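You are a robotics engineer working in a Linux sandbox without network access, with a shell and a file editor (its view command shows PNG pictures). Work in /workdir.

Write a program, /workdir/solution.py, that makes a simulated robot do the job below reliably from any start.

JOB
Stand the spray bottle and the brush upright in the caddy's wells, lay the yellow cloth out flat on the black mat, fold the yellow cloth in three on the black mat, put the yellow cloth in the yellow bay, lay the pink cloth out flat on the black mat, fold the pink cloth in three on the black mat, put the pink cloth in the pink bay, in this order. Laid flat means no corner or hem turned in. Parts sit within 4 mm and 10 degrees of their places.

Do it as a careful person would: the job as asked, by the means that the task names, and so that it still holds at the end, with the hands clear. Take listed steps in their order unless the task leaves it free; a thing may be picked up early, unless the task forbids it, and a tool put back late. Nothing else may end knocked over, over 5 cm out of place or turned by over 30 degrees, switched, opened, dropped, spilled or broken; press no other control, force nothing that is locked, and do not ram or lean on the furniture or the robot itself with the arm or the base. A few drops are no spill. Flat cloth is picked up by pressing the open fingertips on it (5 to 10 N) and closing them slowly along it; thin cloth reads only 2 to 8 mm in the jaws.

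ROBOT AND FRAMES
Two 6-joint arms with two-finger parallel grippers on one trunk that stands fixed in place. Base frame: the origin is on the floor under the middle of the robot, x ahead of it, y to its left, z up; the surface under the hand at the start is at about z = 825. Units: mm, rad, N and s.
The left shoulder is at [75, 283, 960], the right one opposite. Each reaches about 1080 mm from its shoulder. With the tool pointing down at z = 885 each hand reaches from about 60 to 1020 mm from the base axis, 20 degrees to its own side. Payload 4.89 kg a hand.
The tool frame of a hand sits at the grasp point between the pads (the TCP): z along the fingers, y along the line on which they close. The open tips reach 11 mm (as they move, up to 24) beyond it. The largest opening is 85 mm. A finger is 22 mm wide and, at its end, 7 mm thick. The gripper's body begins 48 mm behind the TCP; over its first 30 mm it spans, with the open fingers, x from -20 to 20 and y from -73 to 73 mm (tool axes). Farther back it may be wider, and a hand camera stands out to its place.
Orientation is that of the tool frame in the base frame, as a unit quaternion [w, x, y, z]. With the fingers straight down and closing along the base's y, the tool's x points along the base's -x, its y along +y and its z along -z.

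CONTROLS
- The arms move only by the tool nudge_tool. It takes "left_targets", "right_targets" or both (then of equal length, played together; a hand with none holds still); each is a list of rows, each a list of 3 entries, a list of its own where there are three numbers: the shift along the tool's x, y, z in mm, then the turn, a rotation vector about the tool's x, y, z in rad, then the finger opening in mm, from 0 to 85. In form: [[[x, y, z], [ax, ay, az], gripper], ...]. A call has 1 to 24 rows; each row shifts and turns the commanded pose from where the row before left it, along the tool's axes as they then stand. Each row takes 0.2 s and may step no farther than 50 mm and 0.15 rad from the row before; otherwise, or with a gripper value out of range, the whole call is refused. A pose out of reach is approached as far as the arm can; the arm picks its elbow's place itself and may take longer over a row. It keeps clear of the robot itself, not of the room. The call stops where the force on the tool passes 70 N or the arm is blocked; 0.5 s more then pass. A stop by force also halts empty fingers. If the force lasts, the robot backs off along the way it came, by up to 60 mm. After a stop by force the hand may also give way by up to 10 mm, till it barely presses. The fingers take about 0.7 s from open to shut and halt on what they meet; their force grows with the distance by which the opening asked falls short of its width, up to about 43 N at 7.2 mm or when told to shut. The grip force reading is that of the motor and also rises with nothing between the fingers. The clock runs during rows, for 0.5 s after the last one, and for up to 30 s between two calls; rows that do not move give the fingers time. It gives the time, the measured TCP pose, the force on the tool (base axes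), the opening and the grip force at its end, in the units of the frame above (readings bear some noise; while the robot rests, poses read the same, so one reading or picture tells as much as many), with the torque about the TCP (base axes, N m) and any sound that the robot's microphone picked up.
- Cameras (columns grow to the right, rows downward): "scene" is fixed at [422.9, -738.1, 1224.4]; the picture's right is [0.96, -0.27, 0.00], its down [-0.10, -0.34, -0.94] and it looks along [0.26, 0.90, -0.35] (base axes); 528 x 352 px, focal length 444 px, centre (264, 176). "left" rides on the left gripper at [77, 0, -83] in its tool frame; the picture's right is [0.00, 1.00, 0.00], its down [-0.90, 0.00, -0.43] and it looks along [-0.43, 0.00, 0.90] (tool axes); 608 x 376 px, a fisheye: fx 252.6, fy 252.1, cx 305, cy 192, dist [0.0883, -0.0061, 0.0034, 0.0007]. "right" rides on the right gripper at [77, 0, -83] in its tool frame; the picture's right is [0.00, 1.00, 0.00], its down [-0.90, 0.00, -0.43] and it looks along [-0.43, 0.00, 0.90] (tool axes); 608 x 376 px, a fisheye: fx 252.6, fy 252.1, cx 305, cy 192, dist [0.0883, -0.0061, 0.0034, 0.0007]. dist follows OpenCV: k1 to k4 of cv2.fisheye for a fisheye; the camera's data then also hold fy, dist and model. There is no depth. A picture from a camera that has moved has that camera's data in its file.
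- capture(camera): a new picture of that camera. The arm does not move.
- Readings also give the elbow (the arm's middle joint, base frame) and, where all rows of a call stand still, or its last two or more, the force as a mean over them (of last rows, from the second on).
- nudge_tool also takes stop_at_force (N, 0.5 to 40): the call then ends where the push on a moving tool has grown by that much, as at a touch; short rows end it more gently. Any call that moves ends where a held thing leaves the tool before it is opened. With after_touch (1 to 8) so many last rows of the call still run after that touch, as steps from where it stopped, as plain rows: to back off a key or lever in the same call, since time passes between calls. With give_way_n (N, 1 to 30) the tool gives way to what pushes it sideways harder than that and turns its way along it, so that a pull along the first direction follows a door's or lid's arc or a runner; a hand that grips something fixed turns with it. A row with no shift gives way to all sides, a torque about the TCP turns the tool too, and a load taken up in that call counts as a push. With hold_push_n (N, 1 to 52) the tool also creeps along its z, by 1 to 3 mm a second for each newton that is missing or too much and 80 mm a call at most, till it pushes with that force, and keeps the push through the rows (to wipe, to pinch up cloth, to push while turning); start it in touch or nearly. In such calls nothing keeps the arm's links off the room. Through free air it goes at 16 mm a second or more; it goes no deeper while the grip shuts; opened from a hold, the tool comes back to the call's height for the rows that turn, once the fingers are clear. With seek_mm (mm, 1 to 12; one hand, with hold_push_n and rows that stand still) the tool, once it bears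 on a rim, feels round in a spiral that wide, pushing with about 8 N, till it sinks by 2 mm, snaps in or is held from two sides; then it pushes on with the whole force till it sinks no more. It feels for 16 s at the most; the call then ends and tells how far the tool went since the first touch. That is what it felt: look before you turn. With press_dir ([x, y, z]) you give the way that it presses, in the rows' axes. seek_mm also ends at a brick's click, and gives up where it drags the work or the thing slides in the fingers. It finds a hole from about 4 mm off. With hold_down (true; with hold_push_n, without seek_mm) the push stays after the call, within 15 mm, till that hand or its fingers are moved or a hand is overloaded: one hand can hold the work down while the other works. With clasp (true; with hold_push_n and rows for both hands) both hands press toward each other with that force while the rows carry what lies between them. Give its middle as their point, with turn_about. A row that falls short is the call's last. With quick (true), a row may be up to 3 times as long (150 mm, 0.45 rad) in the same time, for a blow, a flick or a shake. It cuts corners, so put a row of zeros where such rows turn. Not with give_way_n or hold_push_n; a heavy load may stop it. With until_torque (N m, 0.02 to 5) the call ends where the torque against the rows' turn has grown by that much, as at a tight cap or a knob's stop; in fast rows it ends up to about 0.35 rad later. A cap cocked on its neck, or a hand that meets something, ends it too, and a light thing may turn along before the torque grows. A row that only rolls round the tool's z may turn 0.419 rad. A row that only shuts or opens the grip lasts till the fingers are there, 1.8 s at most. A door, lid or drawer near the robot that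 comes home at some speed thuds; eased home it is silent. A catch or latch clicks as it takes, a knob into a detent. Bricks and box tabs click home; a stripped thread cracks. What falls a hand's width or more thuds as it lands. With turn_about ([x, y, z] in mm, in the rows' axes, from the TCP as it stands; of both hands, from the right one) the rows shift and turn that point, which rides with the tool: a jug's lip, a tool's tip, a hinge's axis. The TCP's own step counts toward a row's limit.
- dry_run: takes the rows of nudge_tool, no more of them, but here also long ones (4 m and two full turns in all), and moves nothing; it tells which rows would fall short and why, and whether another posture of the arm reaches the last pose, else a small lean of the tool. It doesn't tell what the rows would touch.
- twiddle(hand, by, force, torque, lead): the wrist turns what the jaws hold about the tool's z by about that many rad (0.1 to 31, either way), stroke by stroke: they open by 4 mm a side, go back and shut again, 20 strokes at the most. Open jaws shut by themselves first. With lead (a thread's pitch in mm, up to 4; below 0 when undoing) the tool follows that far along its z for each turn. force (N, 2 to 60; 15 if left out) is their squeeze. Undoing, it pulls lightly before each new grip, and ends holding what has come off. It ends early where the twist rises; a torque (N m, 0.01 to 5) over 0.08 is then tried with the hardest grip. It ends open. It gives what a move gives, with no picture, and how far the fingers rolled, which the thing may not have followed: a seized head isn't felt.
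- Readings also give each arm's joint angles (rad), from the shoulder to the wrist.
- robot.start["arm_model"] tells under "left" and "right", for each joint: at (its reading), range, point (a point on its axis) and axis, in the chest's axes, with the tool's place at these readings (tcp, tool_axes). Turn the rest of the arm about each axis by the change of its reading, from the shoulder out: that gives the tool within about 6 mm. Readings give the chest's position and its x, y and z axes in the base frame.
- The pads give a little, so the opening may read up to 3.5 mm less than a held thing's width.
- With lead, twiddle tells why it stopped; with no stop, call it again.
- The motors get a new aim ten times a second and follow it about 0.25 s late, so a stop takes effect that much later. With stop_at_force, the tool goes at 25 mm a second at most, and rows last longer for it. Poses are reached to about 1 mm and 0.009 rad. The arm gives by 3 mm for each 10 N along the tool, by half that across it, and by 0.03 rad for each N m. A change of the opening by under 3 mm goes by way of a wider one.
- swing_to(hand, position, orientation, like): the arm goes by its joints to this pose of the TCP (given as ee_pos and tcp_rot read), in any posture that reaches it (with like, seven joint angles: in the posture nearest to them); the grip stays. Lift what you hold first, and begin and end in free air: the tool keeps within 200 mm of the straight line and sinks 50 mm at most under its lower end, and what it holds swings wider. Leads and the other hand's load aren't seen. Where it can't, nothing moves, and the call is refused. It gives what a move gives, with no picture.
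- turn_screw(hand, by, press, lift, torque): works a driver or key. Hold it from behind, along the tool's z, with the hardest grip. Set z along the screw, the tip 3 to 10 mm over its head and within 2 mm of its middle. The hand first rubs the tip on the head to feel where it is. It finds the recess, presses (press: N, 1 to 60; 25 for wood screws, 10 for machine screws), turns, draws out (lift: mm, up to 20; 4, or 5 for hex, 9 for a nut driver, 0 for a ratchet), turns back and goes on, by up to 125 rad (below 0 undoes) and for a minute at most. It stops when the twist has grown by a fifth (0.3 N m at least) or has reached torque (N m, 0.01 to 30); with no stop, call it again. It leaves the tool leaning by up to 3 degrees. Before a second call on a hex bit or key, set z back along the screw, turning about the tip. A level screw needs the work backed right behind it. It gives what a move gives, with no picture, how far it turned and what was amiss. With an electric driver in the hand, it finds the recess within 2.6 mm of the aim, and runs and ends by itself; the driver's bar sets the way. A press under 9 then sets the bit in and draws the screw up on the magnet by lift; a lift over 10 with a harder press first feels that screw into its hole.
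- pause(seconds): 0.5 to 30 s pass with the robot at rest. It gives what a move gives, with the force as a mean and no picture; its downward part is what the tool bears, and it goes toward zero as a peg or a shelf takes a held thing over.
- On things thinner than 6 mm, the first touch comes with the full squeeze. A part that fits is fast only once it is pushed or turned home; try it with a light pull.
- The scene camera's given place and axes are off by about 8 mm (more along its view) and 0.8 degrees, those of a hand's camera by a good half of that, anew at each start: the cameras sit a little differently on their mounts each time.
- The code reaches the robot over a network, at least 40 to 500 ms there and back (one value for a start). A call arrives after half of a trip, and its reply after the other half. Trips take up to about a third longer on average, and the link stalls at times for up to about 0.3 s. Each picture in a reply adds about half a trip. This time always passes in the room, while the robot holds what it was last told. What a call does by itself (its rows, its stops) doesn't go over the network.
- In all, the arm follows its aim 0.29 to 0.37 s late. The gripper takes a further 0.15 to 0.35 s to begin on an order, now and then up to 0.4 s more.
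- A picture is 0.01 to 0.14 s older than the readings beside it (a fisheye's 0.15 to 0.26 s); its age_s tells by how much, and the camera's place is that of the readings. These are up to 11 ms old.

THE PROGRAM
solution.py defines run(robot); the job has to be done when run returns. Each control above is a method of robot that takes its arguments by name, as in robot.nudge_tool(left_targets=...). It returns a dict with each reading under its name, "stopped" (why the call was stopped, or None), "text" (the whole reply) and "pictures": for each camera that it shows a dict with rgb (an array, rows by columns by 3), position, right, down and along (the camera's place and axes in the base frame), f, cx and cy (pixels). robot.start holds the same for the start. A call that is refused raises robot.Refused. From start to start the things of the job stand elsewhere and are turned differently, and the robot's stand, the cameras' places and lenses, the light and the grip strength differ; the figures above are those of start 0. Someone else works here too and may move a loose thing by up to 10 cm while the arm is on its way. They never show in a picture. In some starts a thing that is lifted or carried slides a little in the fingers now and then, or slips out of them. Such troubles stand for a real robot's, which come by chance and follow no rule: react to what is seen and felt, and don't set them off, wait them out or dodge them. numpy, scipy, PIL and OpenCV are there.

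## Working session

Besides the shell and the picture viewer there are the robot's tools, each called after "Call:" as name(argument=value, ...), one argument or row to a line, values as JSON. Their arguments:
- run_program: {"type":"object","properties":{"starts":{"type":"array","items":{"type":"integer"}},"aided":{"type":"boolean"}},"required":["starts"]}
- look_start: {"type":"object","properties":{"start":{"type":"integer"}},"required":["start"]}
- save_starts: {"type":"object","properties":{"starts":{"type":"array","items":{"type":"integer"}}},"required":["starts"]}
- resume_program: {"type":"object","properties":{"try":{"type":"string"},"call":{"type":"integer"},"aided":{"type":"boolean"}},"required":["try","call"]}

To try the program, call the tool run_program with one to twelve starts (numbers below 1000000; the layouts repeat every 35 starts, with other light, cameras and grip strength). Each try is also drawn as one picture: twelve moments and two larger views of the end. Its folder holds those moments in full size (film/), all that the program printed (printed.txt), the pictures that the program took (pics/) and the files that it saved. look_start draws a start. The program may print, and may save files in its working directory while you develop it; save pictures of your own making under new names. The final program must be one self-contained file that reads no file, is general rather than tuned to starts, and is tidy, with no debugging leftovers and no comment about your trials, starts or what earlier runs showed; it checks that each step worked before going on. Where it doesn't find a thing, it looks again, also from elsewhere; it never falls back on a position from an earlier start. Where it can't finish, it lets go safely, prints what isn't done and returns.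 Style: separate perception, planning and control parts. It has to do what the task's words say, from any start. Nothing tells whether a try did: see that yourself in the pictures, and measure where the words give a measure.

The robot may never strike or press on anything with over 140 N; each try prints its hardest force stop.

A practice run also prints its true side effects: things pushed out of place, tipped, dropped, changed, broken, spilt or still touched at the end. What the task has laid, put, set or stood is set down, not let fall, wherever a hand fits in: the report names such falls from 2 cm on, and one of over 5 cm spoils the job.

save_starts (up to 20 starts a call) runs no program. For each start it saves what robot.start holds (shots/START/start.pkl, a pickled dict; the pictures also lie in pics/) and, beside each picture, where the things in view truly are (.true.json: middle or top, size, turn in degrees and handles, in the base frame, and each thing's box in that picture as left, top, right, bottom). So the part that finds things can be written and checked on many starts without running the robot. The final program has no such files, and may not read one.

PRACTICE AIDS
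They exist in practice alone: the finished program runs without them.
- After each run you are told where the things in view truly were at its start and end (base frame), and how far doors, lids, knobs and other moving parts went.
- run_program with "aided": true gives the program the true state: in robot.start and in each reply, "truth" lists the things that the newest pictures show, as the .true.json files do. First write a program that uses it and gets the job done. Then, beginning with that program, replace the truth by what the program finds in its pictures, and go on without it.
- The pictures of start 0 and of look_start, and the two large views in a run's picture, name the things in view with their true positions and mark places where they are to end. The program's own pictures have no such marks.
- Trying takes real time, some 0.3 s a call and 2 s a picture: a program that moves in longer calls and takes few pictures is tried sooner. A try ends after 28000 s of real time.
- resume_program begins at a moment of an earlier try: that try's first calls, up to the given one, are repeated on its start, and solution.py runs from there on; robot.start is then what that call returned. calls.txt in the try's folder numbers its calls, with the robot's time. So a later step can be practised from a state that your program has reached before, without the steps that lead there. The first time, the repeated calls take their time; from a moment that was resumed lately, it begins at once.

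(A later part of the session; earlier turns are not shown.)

View /tmp/a.png

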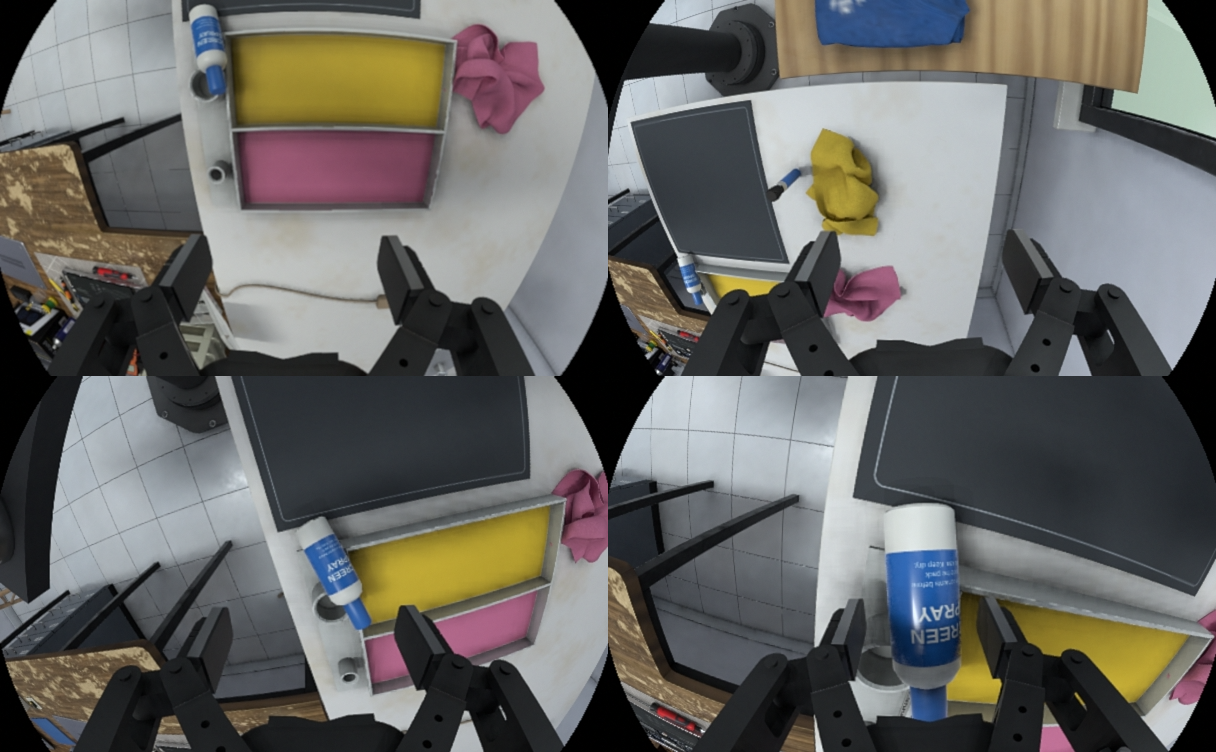

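```bash
cd /workdir && grep -v 'caddyfit\|spot\|wellfit' runs/018_start1119/log.txt | head -50 | cut -c1-220; python3 - <<'E'
import cv2, numpy as np
fs=['063_right','068_left','075_left','123_left']
ims=[cv2.imread('runs/018_start1119/pics/'+f+'.png') for f in fs]
cv2.imwrite('/tmp/a.png',np.vstack([np.hstack(ims[:2]),np.hstack(ims[2:])]))
E
```

```text
CAL [540.62, 41.22, 827.0] , -45.053 , [[1.64534, -1.55423, 10.80561, -0.00813, 6e-05, -0.0102], [1.4196, 0.70697, -6.39649, -0.00686, 0.01435, 0.00421]] # 0.09549251800164765
cal t 20.4 wall 55
CADDY [ 773.3 -152.9  829. ] -44.97
   inwell spray bottle [0. 0.] 0.0
PICK spray bottle [629.3 251.1 825. ] [  0. -20. -40.]
   near [629.8 251.6 825. ] 0.77
   near [629.8 251.9 825. ] 0.79
 shut t 53.3 l w34.1 wall 115
   ahead 3.6 [629.8 251.8 825. ]
 carried t 58.6 l w34.1 wall 124
   miss [ 1.  -0.1 -1. ]
   lowered [-0.8 -0.4 28.9] [ 0.2 -0.1 -0.6] stopped in row 8 (left hand): the force on the tool changed by as much as was asked; the commanded pose now lies on the row's line, as far along as the tool got
   pushed {} [-0.4  0.7 13.1] [ 2.   1.  -0.6]
   sunk [-0.8  1.   3. ] [3.6 0.6 2. ]
CADDY [ 773.2 -153.   829. ] -45.04
   inwell spray bottle [-0.5  0.5] 0.58
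DONE spray bottle t 77.1 wall 149
CADDY [ 772.8 -153.1  829. ] -45.08
   inwell brush [0. 0.] 0.0
PICK brush [719.8 349.7 825. ] [-30. 100. 100.]
   near [719.8 350.2 825. ] 0.66
   near [720.2 350.5 825. ] 0.89
 shut t 106.2 l w15.8 wall 201
   ahead 1.4 [720.2 350.6 825. ]
  !! SHORT stopped in row 24 (left hand): the held thing left the tool; the commanded pose is now the measured one ('left', array([ 715., -159.,  931.]), 100, array([ 715.4 , -159.63,  934.92]), 100) 0]]
stopped in row 24 (left hand): the held thing left the tool; the commanded pose is now the measured one
 carried t 112.7 l w0.0 wall 210
CADDY [ 773.4 -153.   829. ] -45.02
   inwell brush [0. 0.] 0.0
HANDY brush [ 672. -241.  836.] [0.63 0.77 0.  ]
   near [ 649.2 -190.6  836.5] 0.18
CADDY [ 772.9 -153.4  829. ] -45.04
   inwell brush [0. 0.] 0.0
HANDY brush [ 674. -245.  836.] [0.46 0.89 0.  ]
   near [ 667.2 -221.8  836.5] 0.25
CADDY [ 773.1 -153.   829. ] -45.05
   inwell brush [0. 0.] 0.0
HANDY brush [ 674. -243.  836.] [0.48 0.88 0.  ]
   near [ 667.3 -221.7  836.5] 0.25
CADDY [ 772.7 -153.3  829. ] -45.03
   inwell brush [0. 0.] 0.0
HANDY brush [ 723. -184.  836.] [-0.52 -0.85  0.  ]
   near [ 720.9 -166.9  836.5] 0.42
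   near [ 719.8 -178.8  836.5] 0.71
CADDY [ 773.2 -153.1  829. ] -45.06
   inwell brush [0. 0.] 0.0
HANDY brush [ 709. -206.  836.] [-0.5  -0.87  0.  ]
   near [ 718.7 -182.2  836.5] 0.84
  !! SHORT None ('left', array([ 695., -212.,  967.]), 52, array([ 699.99, -208.67,  969.15]), -30) 0]]
  !! SHORT None ('left', array([ 695., -212.,  831.]), 52, array([ 697.4 , -207.68,  903.53]), 7) 0]]
```

View /tmp/a.png

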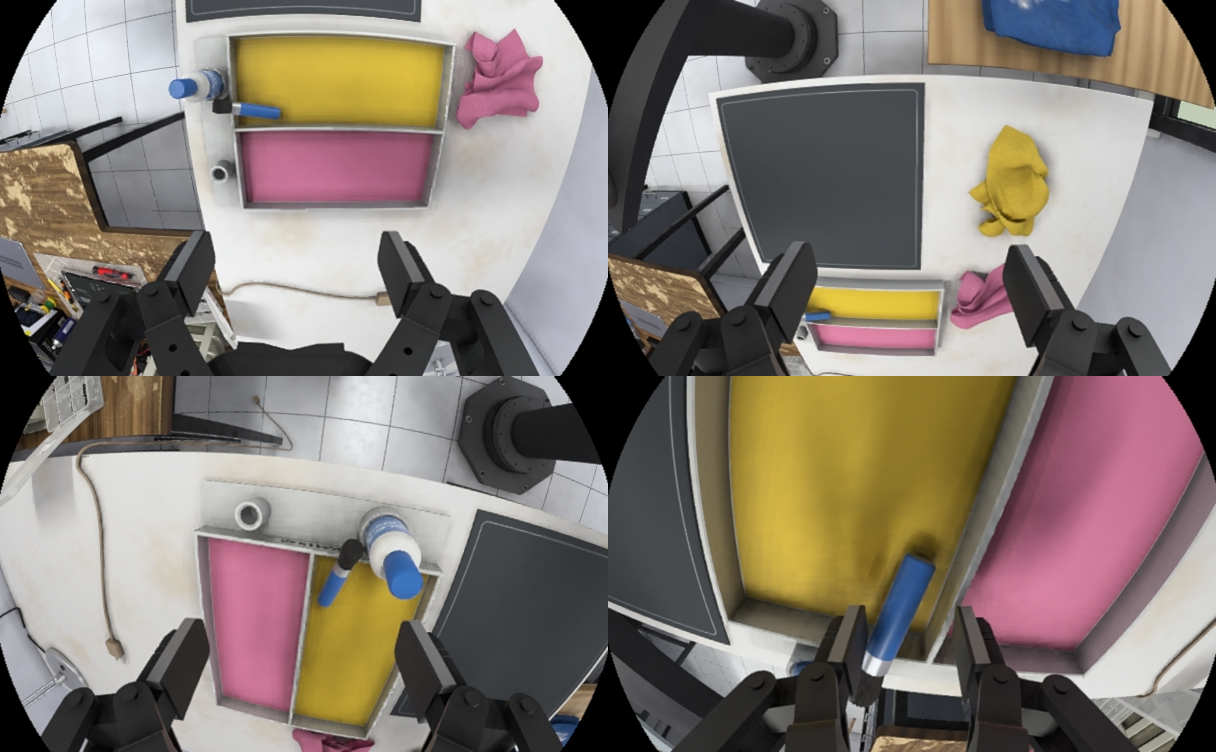

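```bash
cd /workdir && grep -H 'FOLDED\|INBAY\|AGAIN' runs/017_start*/log.txt | sed 's/runs.017_start//; s/.log.txt//' | cut -c1-110; cat dev/after.py; sed -n 140,168p old/src4/52_cloth_job.py
```

```text
1051:FOLDED [51. 13.] [165. 247.] 10.2 7.2 True
1052:FOLDED [36. 11.] [167. 251.] -0.8 6.8 True
1052:FOLDED [-2. 10.] [ 90. 255.] -0.7 3.7 True
1052:AGAIN [12. 11.] [ 80. 253.] 4.9
1052:INBAY (array([11.8,  0.2]), array([ 76., 248.]), np.float64(0.3))
1052:INBAY (array([11.3, -0.2]), array([ 76., 249.]), np.float64(-0.0))
1052:FOLDED [29.  1.] [169. 249.] -0.2 3.7 True
1052:FOLDED [-8. -1.] [ 92. 255.] -0.7 8.5 True
1052:AGAIN [-8. -2.] [ 88. 256.] 5.3
1052:AGAIN [ 2. -2.] [ 84. 255.] 6.3
1052:AGAIN [-7. -5.] [ 93. 254.] 5.5
1053:FOLDED [28.  7.] [170. 249.] -1.1 5.9 True
1053:FOLDED [-16.   8.] [ 82. 258.] -3.2 8.4 True
1053:AGAIN [-34.  13.] [ 87. 253.] 13.7
1053:INBAY (array([ 9.7, -5.9]), array([ 85., 250.]), np.float64(4.3))
1053:INBAY (array([ 9.4, -5.5]), array([ 87., 251.]), np.float64(4.4))
1053:FOLDED [47.  2.] [170. 244.] -8.5 11.2 False
1053:FOLDED [-31.  11.] [ 78. 245.] 0.2 20.7 False
1053:AGAIN [-35.  13.] [ 75. 252.] 38.5
1053:INBAY (array([ 6.5, -0.7]), array([ 68., 249.]), np.float64(-0.6))
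1053:INBAY (array([ 6.6, -1.4]), array([ 70., 248.]), np.float64(-2.7))
1055:FOLDED [46.  8.] [169. 249.] -3.3 4.1 True
1055:FOLDED [-22.  16.] [ 83. 251.] 7.5 8.5 True
1055:AGAIN [-27.  13.] [ 90. 250.] 10.2
1055:AGAIN [-30.  15.] [ 89. 251.] 8.7
1055:AGAIN [-25.  16.] [ 89. 251.] 8.8
1059:FOLDED [31. 10.] [168. 246.] -8.1 13.6 False
1059:FOLDED [-25.  16.] [ 79. 255.] -15.3 4.5 True
1059:INBAY (array([ 4.7, -4.3]), array([ 75., 250.]), np.float64(-3.9))
1059:INBAY (array([ 4.3, -4.4]), array([ 75., 250.]), np.float64(-3.8))
1059:FOLDED [ 55. -12.] [155. 247.] -8.9 4.5 True
1059:FOLDED [24. -1.] [ 85. 252.] -12.9 7.2 True
1059:AGAIN [43. -3.] [ 85. 249.] 13.3
1059:INBAY (array([4.7, 1.2]), array([ 84., 249.]), np.float64(-1.7))
1059:INBAY (array([4. , 1.2]), array([ 85., 249.]), np.float64(-1.0))
1061:FOLDED [31.  5.] [158. 246.] 1.4 6.2 True
1061:FOLDED [-25.   5.] [ 93. 247.] 0.0 8.8 True
1061:INBAY (array([ 5. , -1.9]), array([ 85., 248.]), np.float64(-0.7))
1061:INBAY (array([ 4.9, -1.7]), array([ 86., 248.]), np.float64(-0.7))
1061:FOLDED [52. -0.] [167. 239.] -11.6 11.5 False
1063:FOLDED [31.  1.] [168. 246.] -1.0 3.7 True
1063:FOLDED [-9.  2.] [ 83. 251.] -1.5 18.1 False
1063:AGAIN [-14.   5.] [ 92. 250.] 18.7
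1063:AGAIN [-15.   3.] [ 92. 247.] 18.9
1063:AGAIN [-14.  -3.] [ 91. 245.] 17.6
1066:FOLDED [29.  0.] [170. 246.] -4.2 10.9 True
1066:FOLDED [-50.  11.] [ 82. 257.] 5.5 5.1 True
1066:INBAY (array([4.8, 0.3]), array([ 78., 250.]), np.float64(-5.0))
1066:INBAY (array([4.6, 0.3]), array([ 78., 250.]), np.float64(-5.0))
1066:FOLDED [79. -5.] [165. 225.] 12.6 10.8 False
1069:FOLDED [30. -9.] [164. 248.] 8.1 10.1 True
1069:FOLDED [-43. -19.] [ 80. 252.] 3.5 9.1 True
1069:INBAY (array([11.2, -1.7]), array([ 71., 238.]), np.float64(1.2))
1069:INBAY (array([-0., -2.]), array([ 93., 239.]), np.float64(0.5))
1073:FOLDED [40. -1.] [169. 249.] -2.4 2.6 True
1073:FOLDED [-14.   4.] [ 89. 252.] -6.1 13.6 False
1073:AGAIN [-7.  0.] [ 84. 253.] 12.2
1073:AGAIN [1. 2.] [ 77. 251.] 11.2
1073:INBAY None
1073:FOLDED [38. -8.] [169. 251.] -4.7 4.6 True
1073:FOLDED [-2. -5.] [ 86. 253.] -4.8 4.9 True
1073:AGAIN [ 7. -4.] [ 82. 255.] 3.4
1073:AGAIN [13. -8.] [ 79. 255.] 4.1
1073:AGAIN [-2. -6.] [ 85. 253.] 7.3
1078:FOLDED [47. -0.] [170. 243.] 7.9 12.2 False
1078:FOLDED [-26.  -7.] [ 74. 248.] 12.4 13.2 False
1078:AGAIN [-24.  -7.] [ 72. 249.] 10.7
1078:AGAIN [-23.  -7.] [ 73. 250.] 10.8
1078:AGAIN [-20.  -7.] [ 72. 248.] 10.0
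1078:FOLDED [18. -2.] [168. 248.] -1.4 6.7 True
1078:FOLDED [-46.   3.] [ 84. 257.] 5.6 7.0 True
1078:AGAIN [-38.   0.] [ 79. 256.] 4.0
1078:AGAIN [-36.  -0.] [ 83. 254.] 4.9
1078:AGAIN [-34.   1.] [ 81. 254.] 3.6
1083:FOLDED [43. 15.] [166. 249.] 5.8 8.6 True
1083:FOLDED [ 6. 10.] [ 89. 253.] 5.7 5.7 True
1083:INBAY None
1083:FOLDED [54.  5.] [160. 247.] -6.2 8.2 True
1083:FOLDED [ 2. 13.] [ 84. 253.] 1.7 7.2 True
1083:AGAIN [ 5. 12.] [ 89. 252.] 9.9
1083:AGAIN [-18.  14.] [ 97. 254.] 32.3
1083:AGAIN [-27.  15.] [108. 251.] 44.9
import sys,re,cv2,numpy as np
# after.py run tag size cols starts... : top views taken just before each log line with the tag
run,tag,sz,cols=sys.argv[1],sys.argv[2],int(sys.argv[3]),int(sys.argv[4]); ims=[]
for s in sys.argv[5:]:
    k=0
    for l in open(f'runs/{run}_start{s}/log.txt'):
        if l.startswith('view'): k=int(l.split()[1])
        if re.match(tag,l):
            im=cv2.imread(f'runs/{run}_start{s}/top_{k:02d}.jpg'); n=im.shape[0]; c=int(n*0.22); w=int(n*0.34)
            im=im[c:n-c,w:n-w]; im=cv2.resize(im,None,fx=sz/im.shape[0],fy=sz/im.shape[0],interpolation=cv2.INTER_AREA)
            t=re.search(r'top (\d+)',l); cv2.putText(im,f'{s}:{k} h{t and t[1]}',(2,13),0,0.45,(255,255,255),1); ims.append(im)
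while len(ims)%cols: ims.append(0*ims[0])
cv2.imwrite('/tmp/a.png',np.vstack([np.hstack(ims[k:k+cols]) for k in range(0,len(ims),cols)]))
                log('SLIDE', [(h[0], at.round(), d.round()) for h, (at, d) in moves.items()])
            self.work.slide(moves)
            self.last_seen = np.zeros(2)
            box = Box(self.survey())
        return box

    # Folding

    def fold_in_three(self, box):
        """Folds both sides of the flat cloth over its middle; gives the strip's box, None if a fold went wrong."""
        for side, floor, width in ((-1, 2.0, CLOTH_SIDE - FIRST_FLAP), (1, 4.0, STRIP_WIDTH)):
            across = -side * box.axes[0]
            rims = {h: Corner(box.hem_point(side, SIDE[h] * (box.size[1] / 2 - HEM_MARGIN)), across, 1.0) for h in HANDS}
            pinches = self.planner.pair(rims, HEM_INSET, HEM_OPENING)
            if not self.work.pinch(pinches):
                self.work.pinch({h: p._replace(at=p.at + 6 * across) for h, p in pinches.items() if h not in self.work.held})
            if len(self.work.held) < 2:
                self.work.undo_pinch(list(self.work.held))
                return None
            self.work.turn_over(box.point((side * (width - box.size[0] / 2), 0)), across, floor)
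            self.last_seen = box.centre
            box = Box(self.survey())
            log('FOLDED', box.centre.round(), box.size.round(), round(np.degrees(box.angle), 1), round(box.misfit(), 1), box.folded_to(width))
            if not box.folded_to(width) and not DEBUG_lenient(self):
                return None
        return box

    # Putting away
```

```bash
cd /workdir && python3 dev/after.py 017 FOLDED 230 8 1051 1052 1053 1055 1059 1061 1063 1066 1069 1073 1078 1083
```

```text
(no output)
```

View /tmp/a.png

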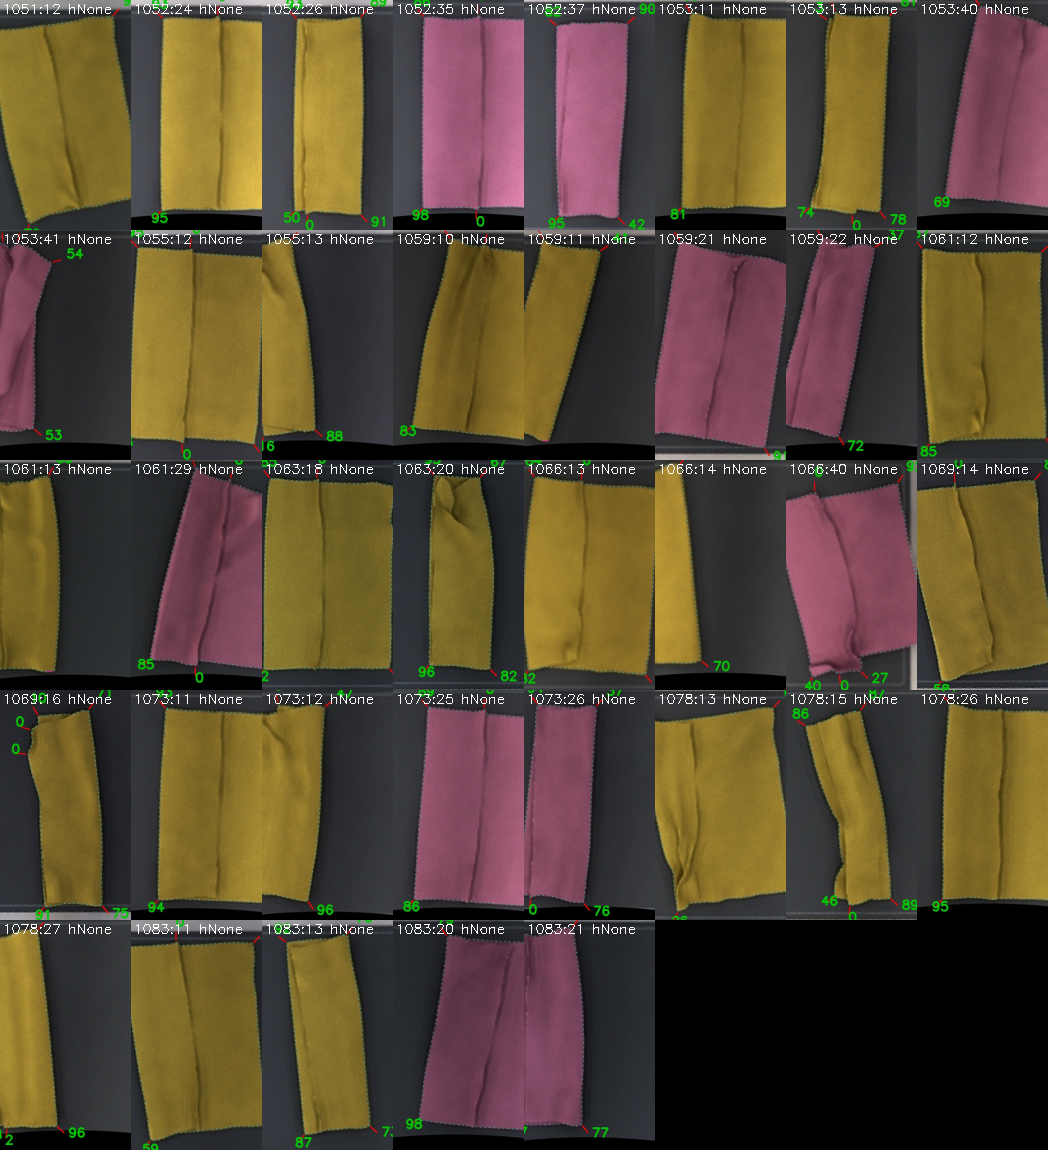

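```bash
cd /workdir && cat dev/bays.py; python3 dev/bays.py 017 1.0 4 1052 1053 1059 1061 1066 1069 1073 1083
```

```text
import sys,cv2,glob,re,numpy as np
run,sc,cols=sys.argv[1],float(sys.argv[2]),int(sys.argv[3]); ims=[]
for s in sys.argv[4:]:
    L=[l for l in open(f'runs/{run}_start{s}/log.txt') if l.startswith('INBAY')]
    for f,l in zip(sorted(glob.glob(f'runs/{run}_start{s}/bay*.png'),key=lambda f:int(re.findall(r'(\d+).png',f)[0])),L):
        im=cv2.rotate(cv2.imread(f)[12:152,170:440],cv2.ROTATE_90_CLOCKWISE); im=cv2.resize(im,None,fx=sc,fy=sc,interpolation=cv2.INTER_CUBIC)
        t=re.search(r'top (\d+)',l); cv2.putText(im,f'{s} '+f[-6:-4]+f' h{t and t[1]}',(2,13),0,0.45,(0,0,0),1); ims.append(im)
while len(ims)%cols: ims.append(0*ims[0])
cv2.imwrite('/tmp/a.png',np.vstack([np.hstack(ims[k:k+cols]) for k in range(0,len(ims),cols)]))
```

View /tmp/a.png

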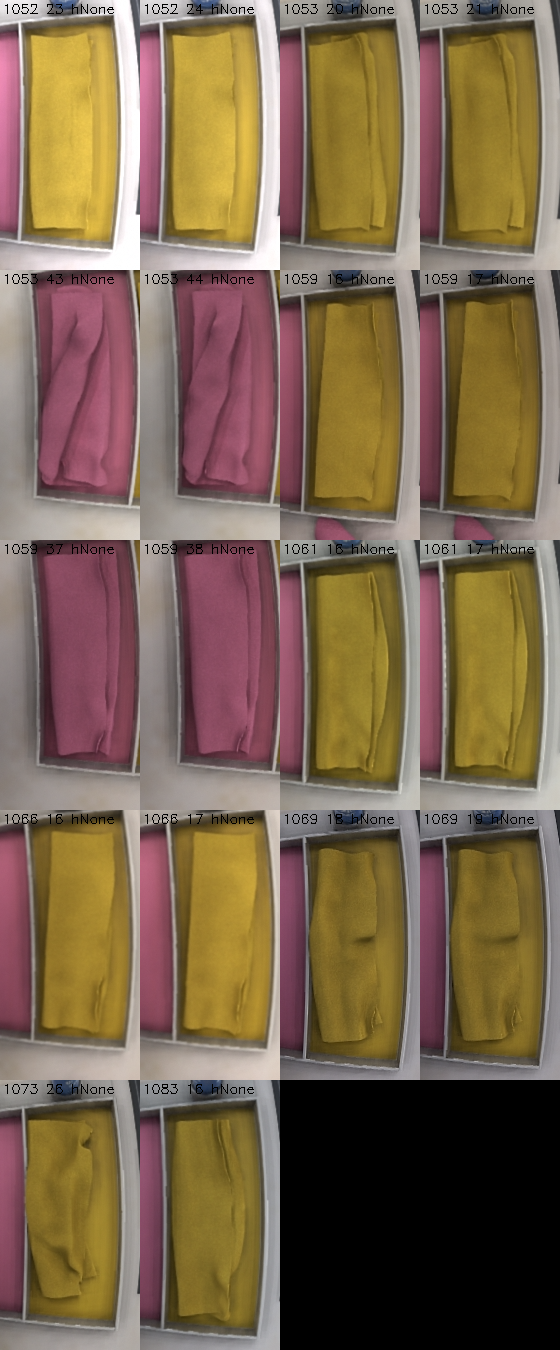

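```bash
cd /workdir && grep -H 'BEDDED\|INBAY\|^STRIP' runs/018_start*/log.txt | sed 's/runs.018_start//; s/.log.txt//; s/array//g; s/np.float64//' | cut -c1-120 | grep -A1 'STRIP 40' | grep -v '^--' | paste - - | cut -c1-140
```

```text
1089:STRIP 40.0 3.2	1089:INBAY (([ 7.8, -1.6]), ([ 78., 252.]), (-1.1)) TRUE [8.2 2.4 9. ] top 24 -32,-123,5 44,-123,9 48,118,3 -27,121,20
1089:STRIP 40.0 2.0	1089:INBAY (([-0.5,  2.2]), ([ 78., 247.]), (1.0)) TRUE [3.4 5.7 9. ] top 28 -35,-121,1 39,-118,12 48,129,1 -27,127,1
1093:STRIP 40.0 3.2	1093:STRIP 40.0 3.2
1093:INBAY None TRUE [ 5.9 10.6 13. ] top 38 -42,-118,1 12,-108,2 51,114,1 -9,112,18	1093:STRIP 40.0 2.0
1093:INBAY (([10.1,  5. ]), ([ 77., 249.]), (0.0)) TRUE [5.4 1.4 7. ] top 35 -32,-118,1 40,-111,12 39,127,1 -19,122,35	1095:STRIP 40.0 3.2
1095:STRIP 40.0 3.2	1095:STRIP 40.0 3.2
1095:INBAY None TRUE [-47.9 -17.6  12. ] top 36 -80,-154,-1 11,-120,9 -10,114,9 -146,72,2	1095:STRIP 40.0 2.0
1095:STRIP 40.0 2.0	1095:INBAY None TRUE [13.  -3.9 11. ] top 35 -19,-106,1 41,-139,1 46,104,1 -34,129,2
1099:STRIP 40.0 2.0	1099:INBAY (([ 4.7, -0.3]), ([ 76., 238.]), (-3.2)) TRUE [ -2.9 -12.6  12. ] top 34 -41,-112,3 35,-114,1 35,116,1 -32,10
1099:STRIP 40.0 3.2	1099:INBAY (([ 5.4, -0.2]), ([ 78., 257.]), (-0.9)) TRUE [ 3.3  0.3 10. ] top 30 -33,-125,26 30,-130,1 37,125,6 -19,124,
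1100:STRIP 40.0 3.2	1100:BEDDED [ 50.3 -14.8] [108. 250.] -3.4 24.2 False TRUE [ 41.3 -18.3   7. ] top 34 5,-129,30 72,-131,15 123,74,2 -4,1
1100:STRIP 40.0 2.0	1100:BEDDED [37.8  0.9] [ 73. 255.] -0.4 18.2 False TRUE [34.9 -2.1 10. ] top 30 -0,-118,28 70,-124,6 45,129,1 6,119,11
1102:STRIP 40.0 3.2	1102:INBAY (([12.1,  1.8]), ([ 76., 248.]), (-2.6)) TRUE [4.6 1.8 8. ] top 27 -41,-114,1 41,-121,1 47,123,13 -21,121,20
1111:STRIP 40.0 2.0	1111:INBAY (([ 1.5, -0.2]), ([ 94., 250.]), (-1.1)) TRUE [18.3  2.1 11. ] top 29 -18,-111,1 37,-124,3 44,117,14 -26,110,
1111:STRIP 40.0 3.2	1111:INBAY (([ 1.4, -0.9]), ([100., 251.]), (0.2)) TRUE [ 8.6 -0.1  9. ] top 24 -33,-122,10 41,-122,5 50,118,8 -37,119,1
1112:STRIP 40.0 2.0	1112:STRIP 48.0 3.2
1112:STRIP 40.0 3.2	1112:BEDDED [38.8 -5.4] [ 80. 251.] -2.2 12.8 False TRUE [34.5 -4.3 10. ] top 35 11,-129,35 69,-131,9 76,114,1 4,121,8
1116:STRIP 40.0 2.0	1116:BEDDED [46.3 -6.2] [ 81. 255.] -2.7 8.9 True TRUE [42.4 -4.7 10. ] top 32 4,-127,11 75,-128,3 80,106,12 15,116,1
1116:STRIP 40.0 3.2	1116:STRIP 48.0 2.0
```

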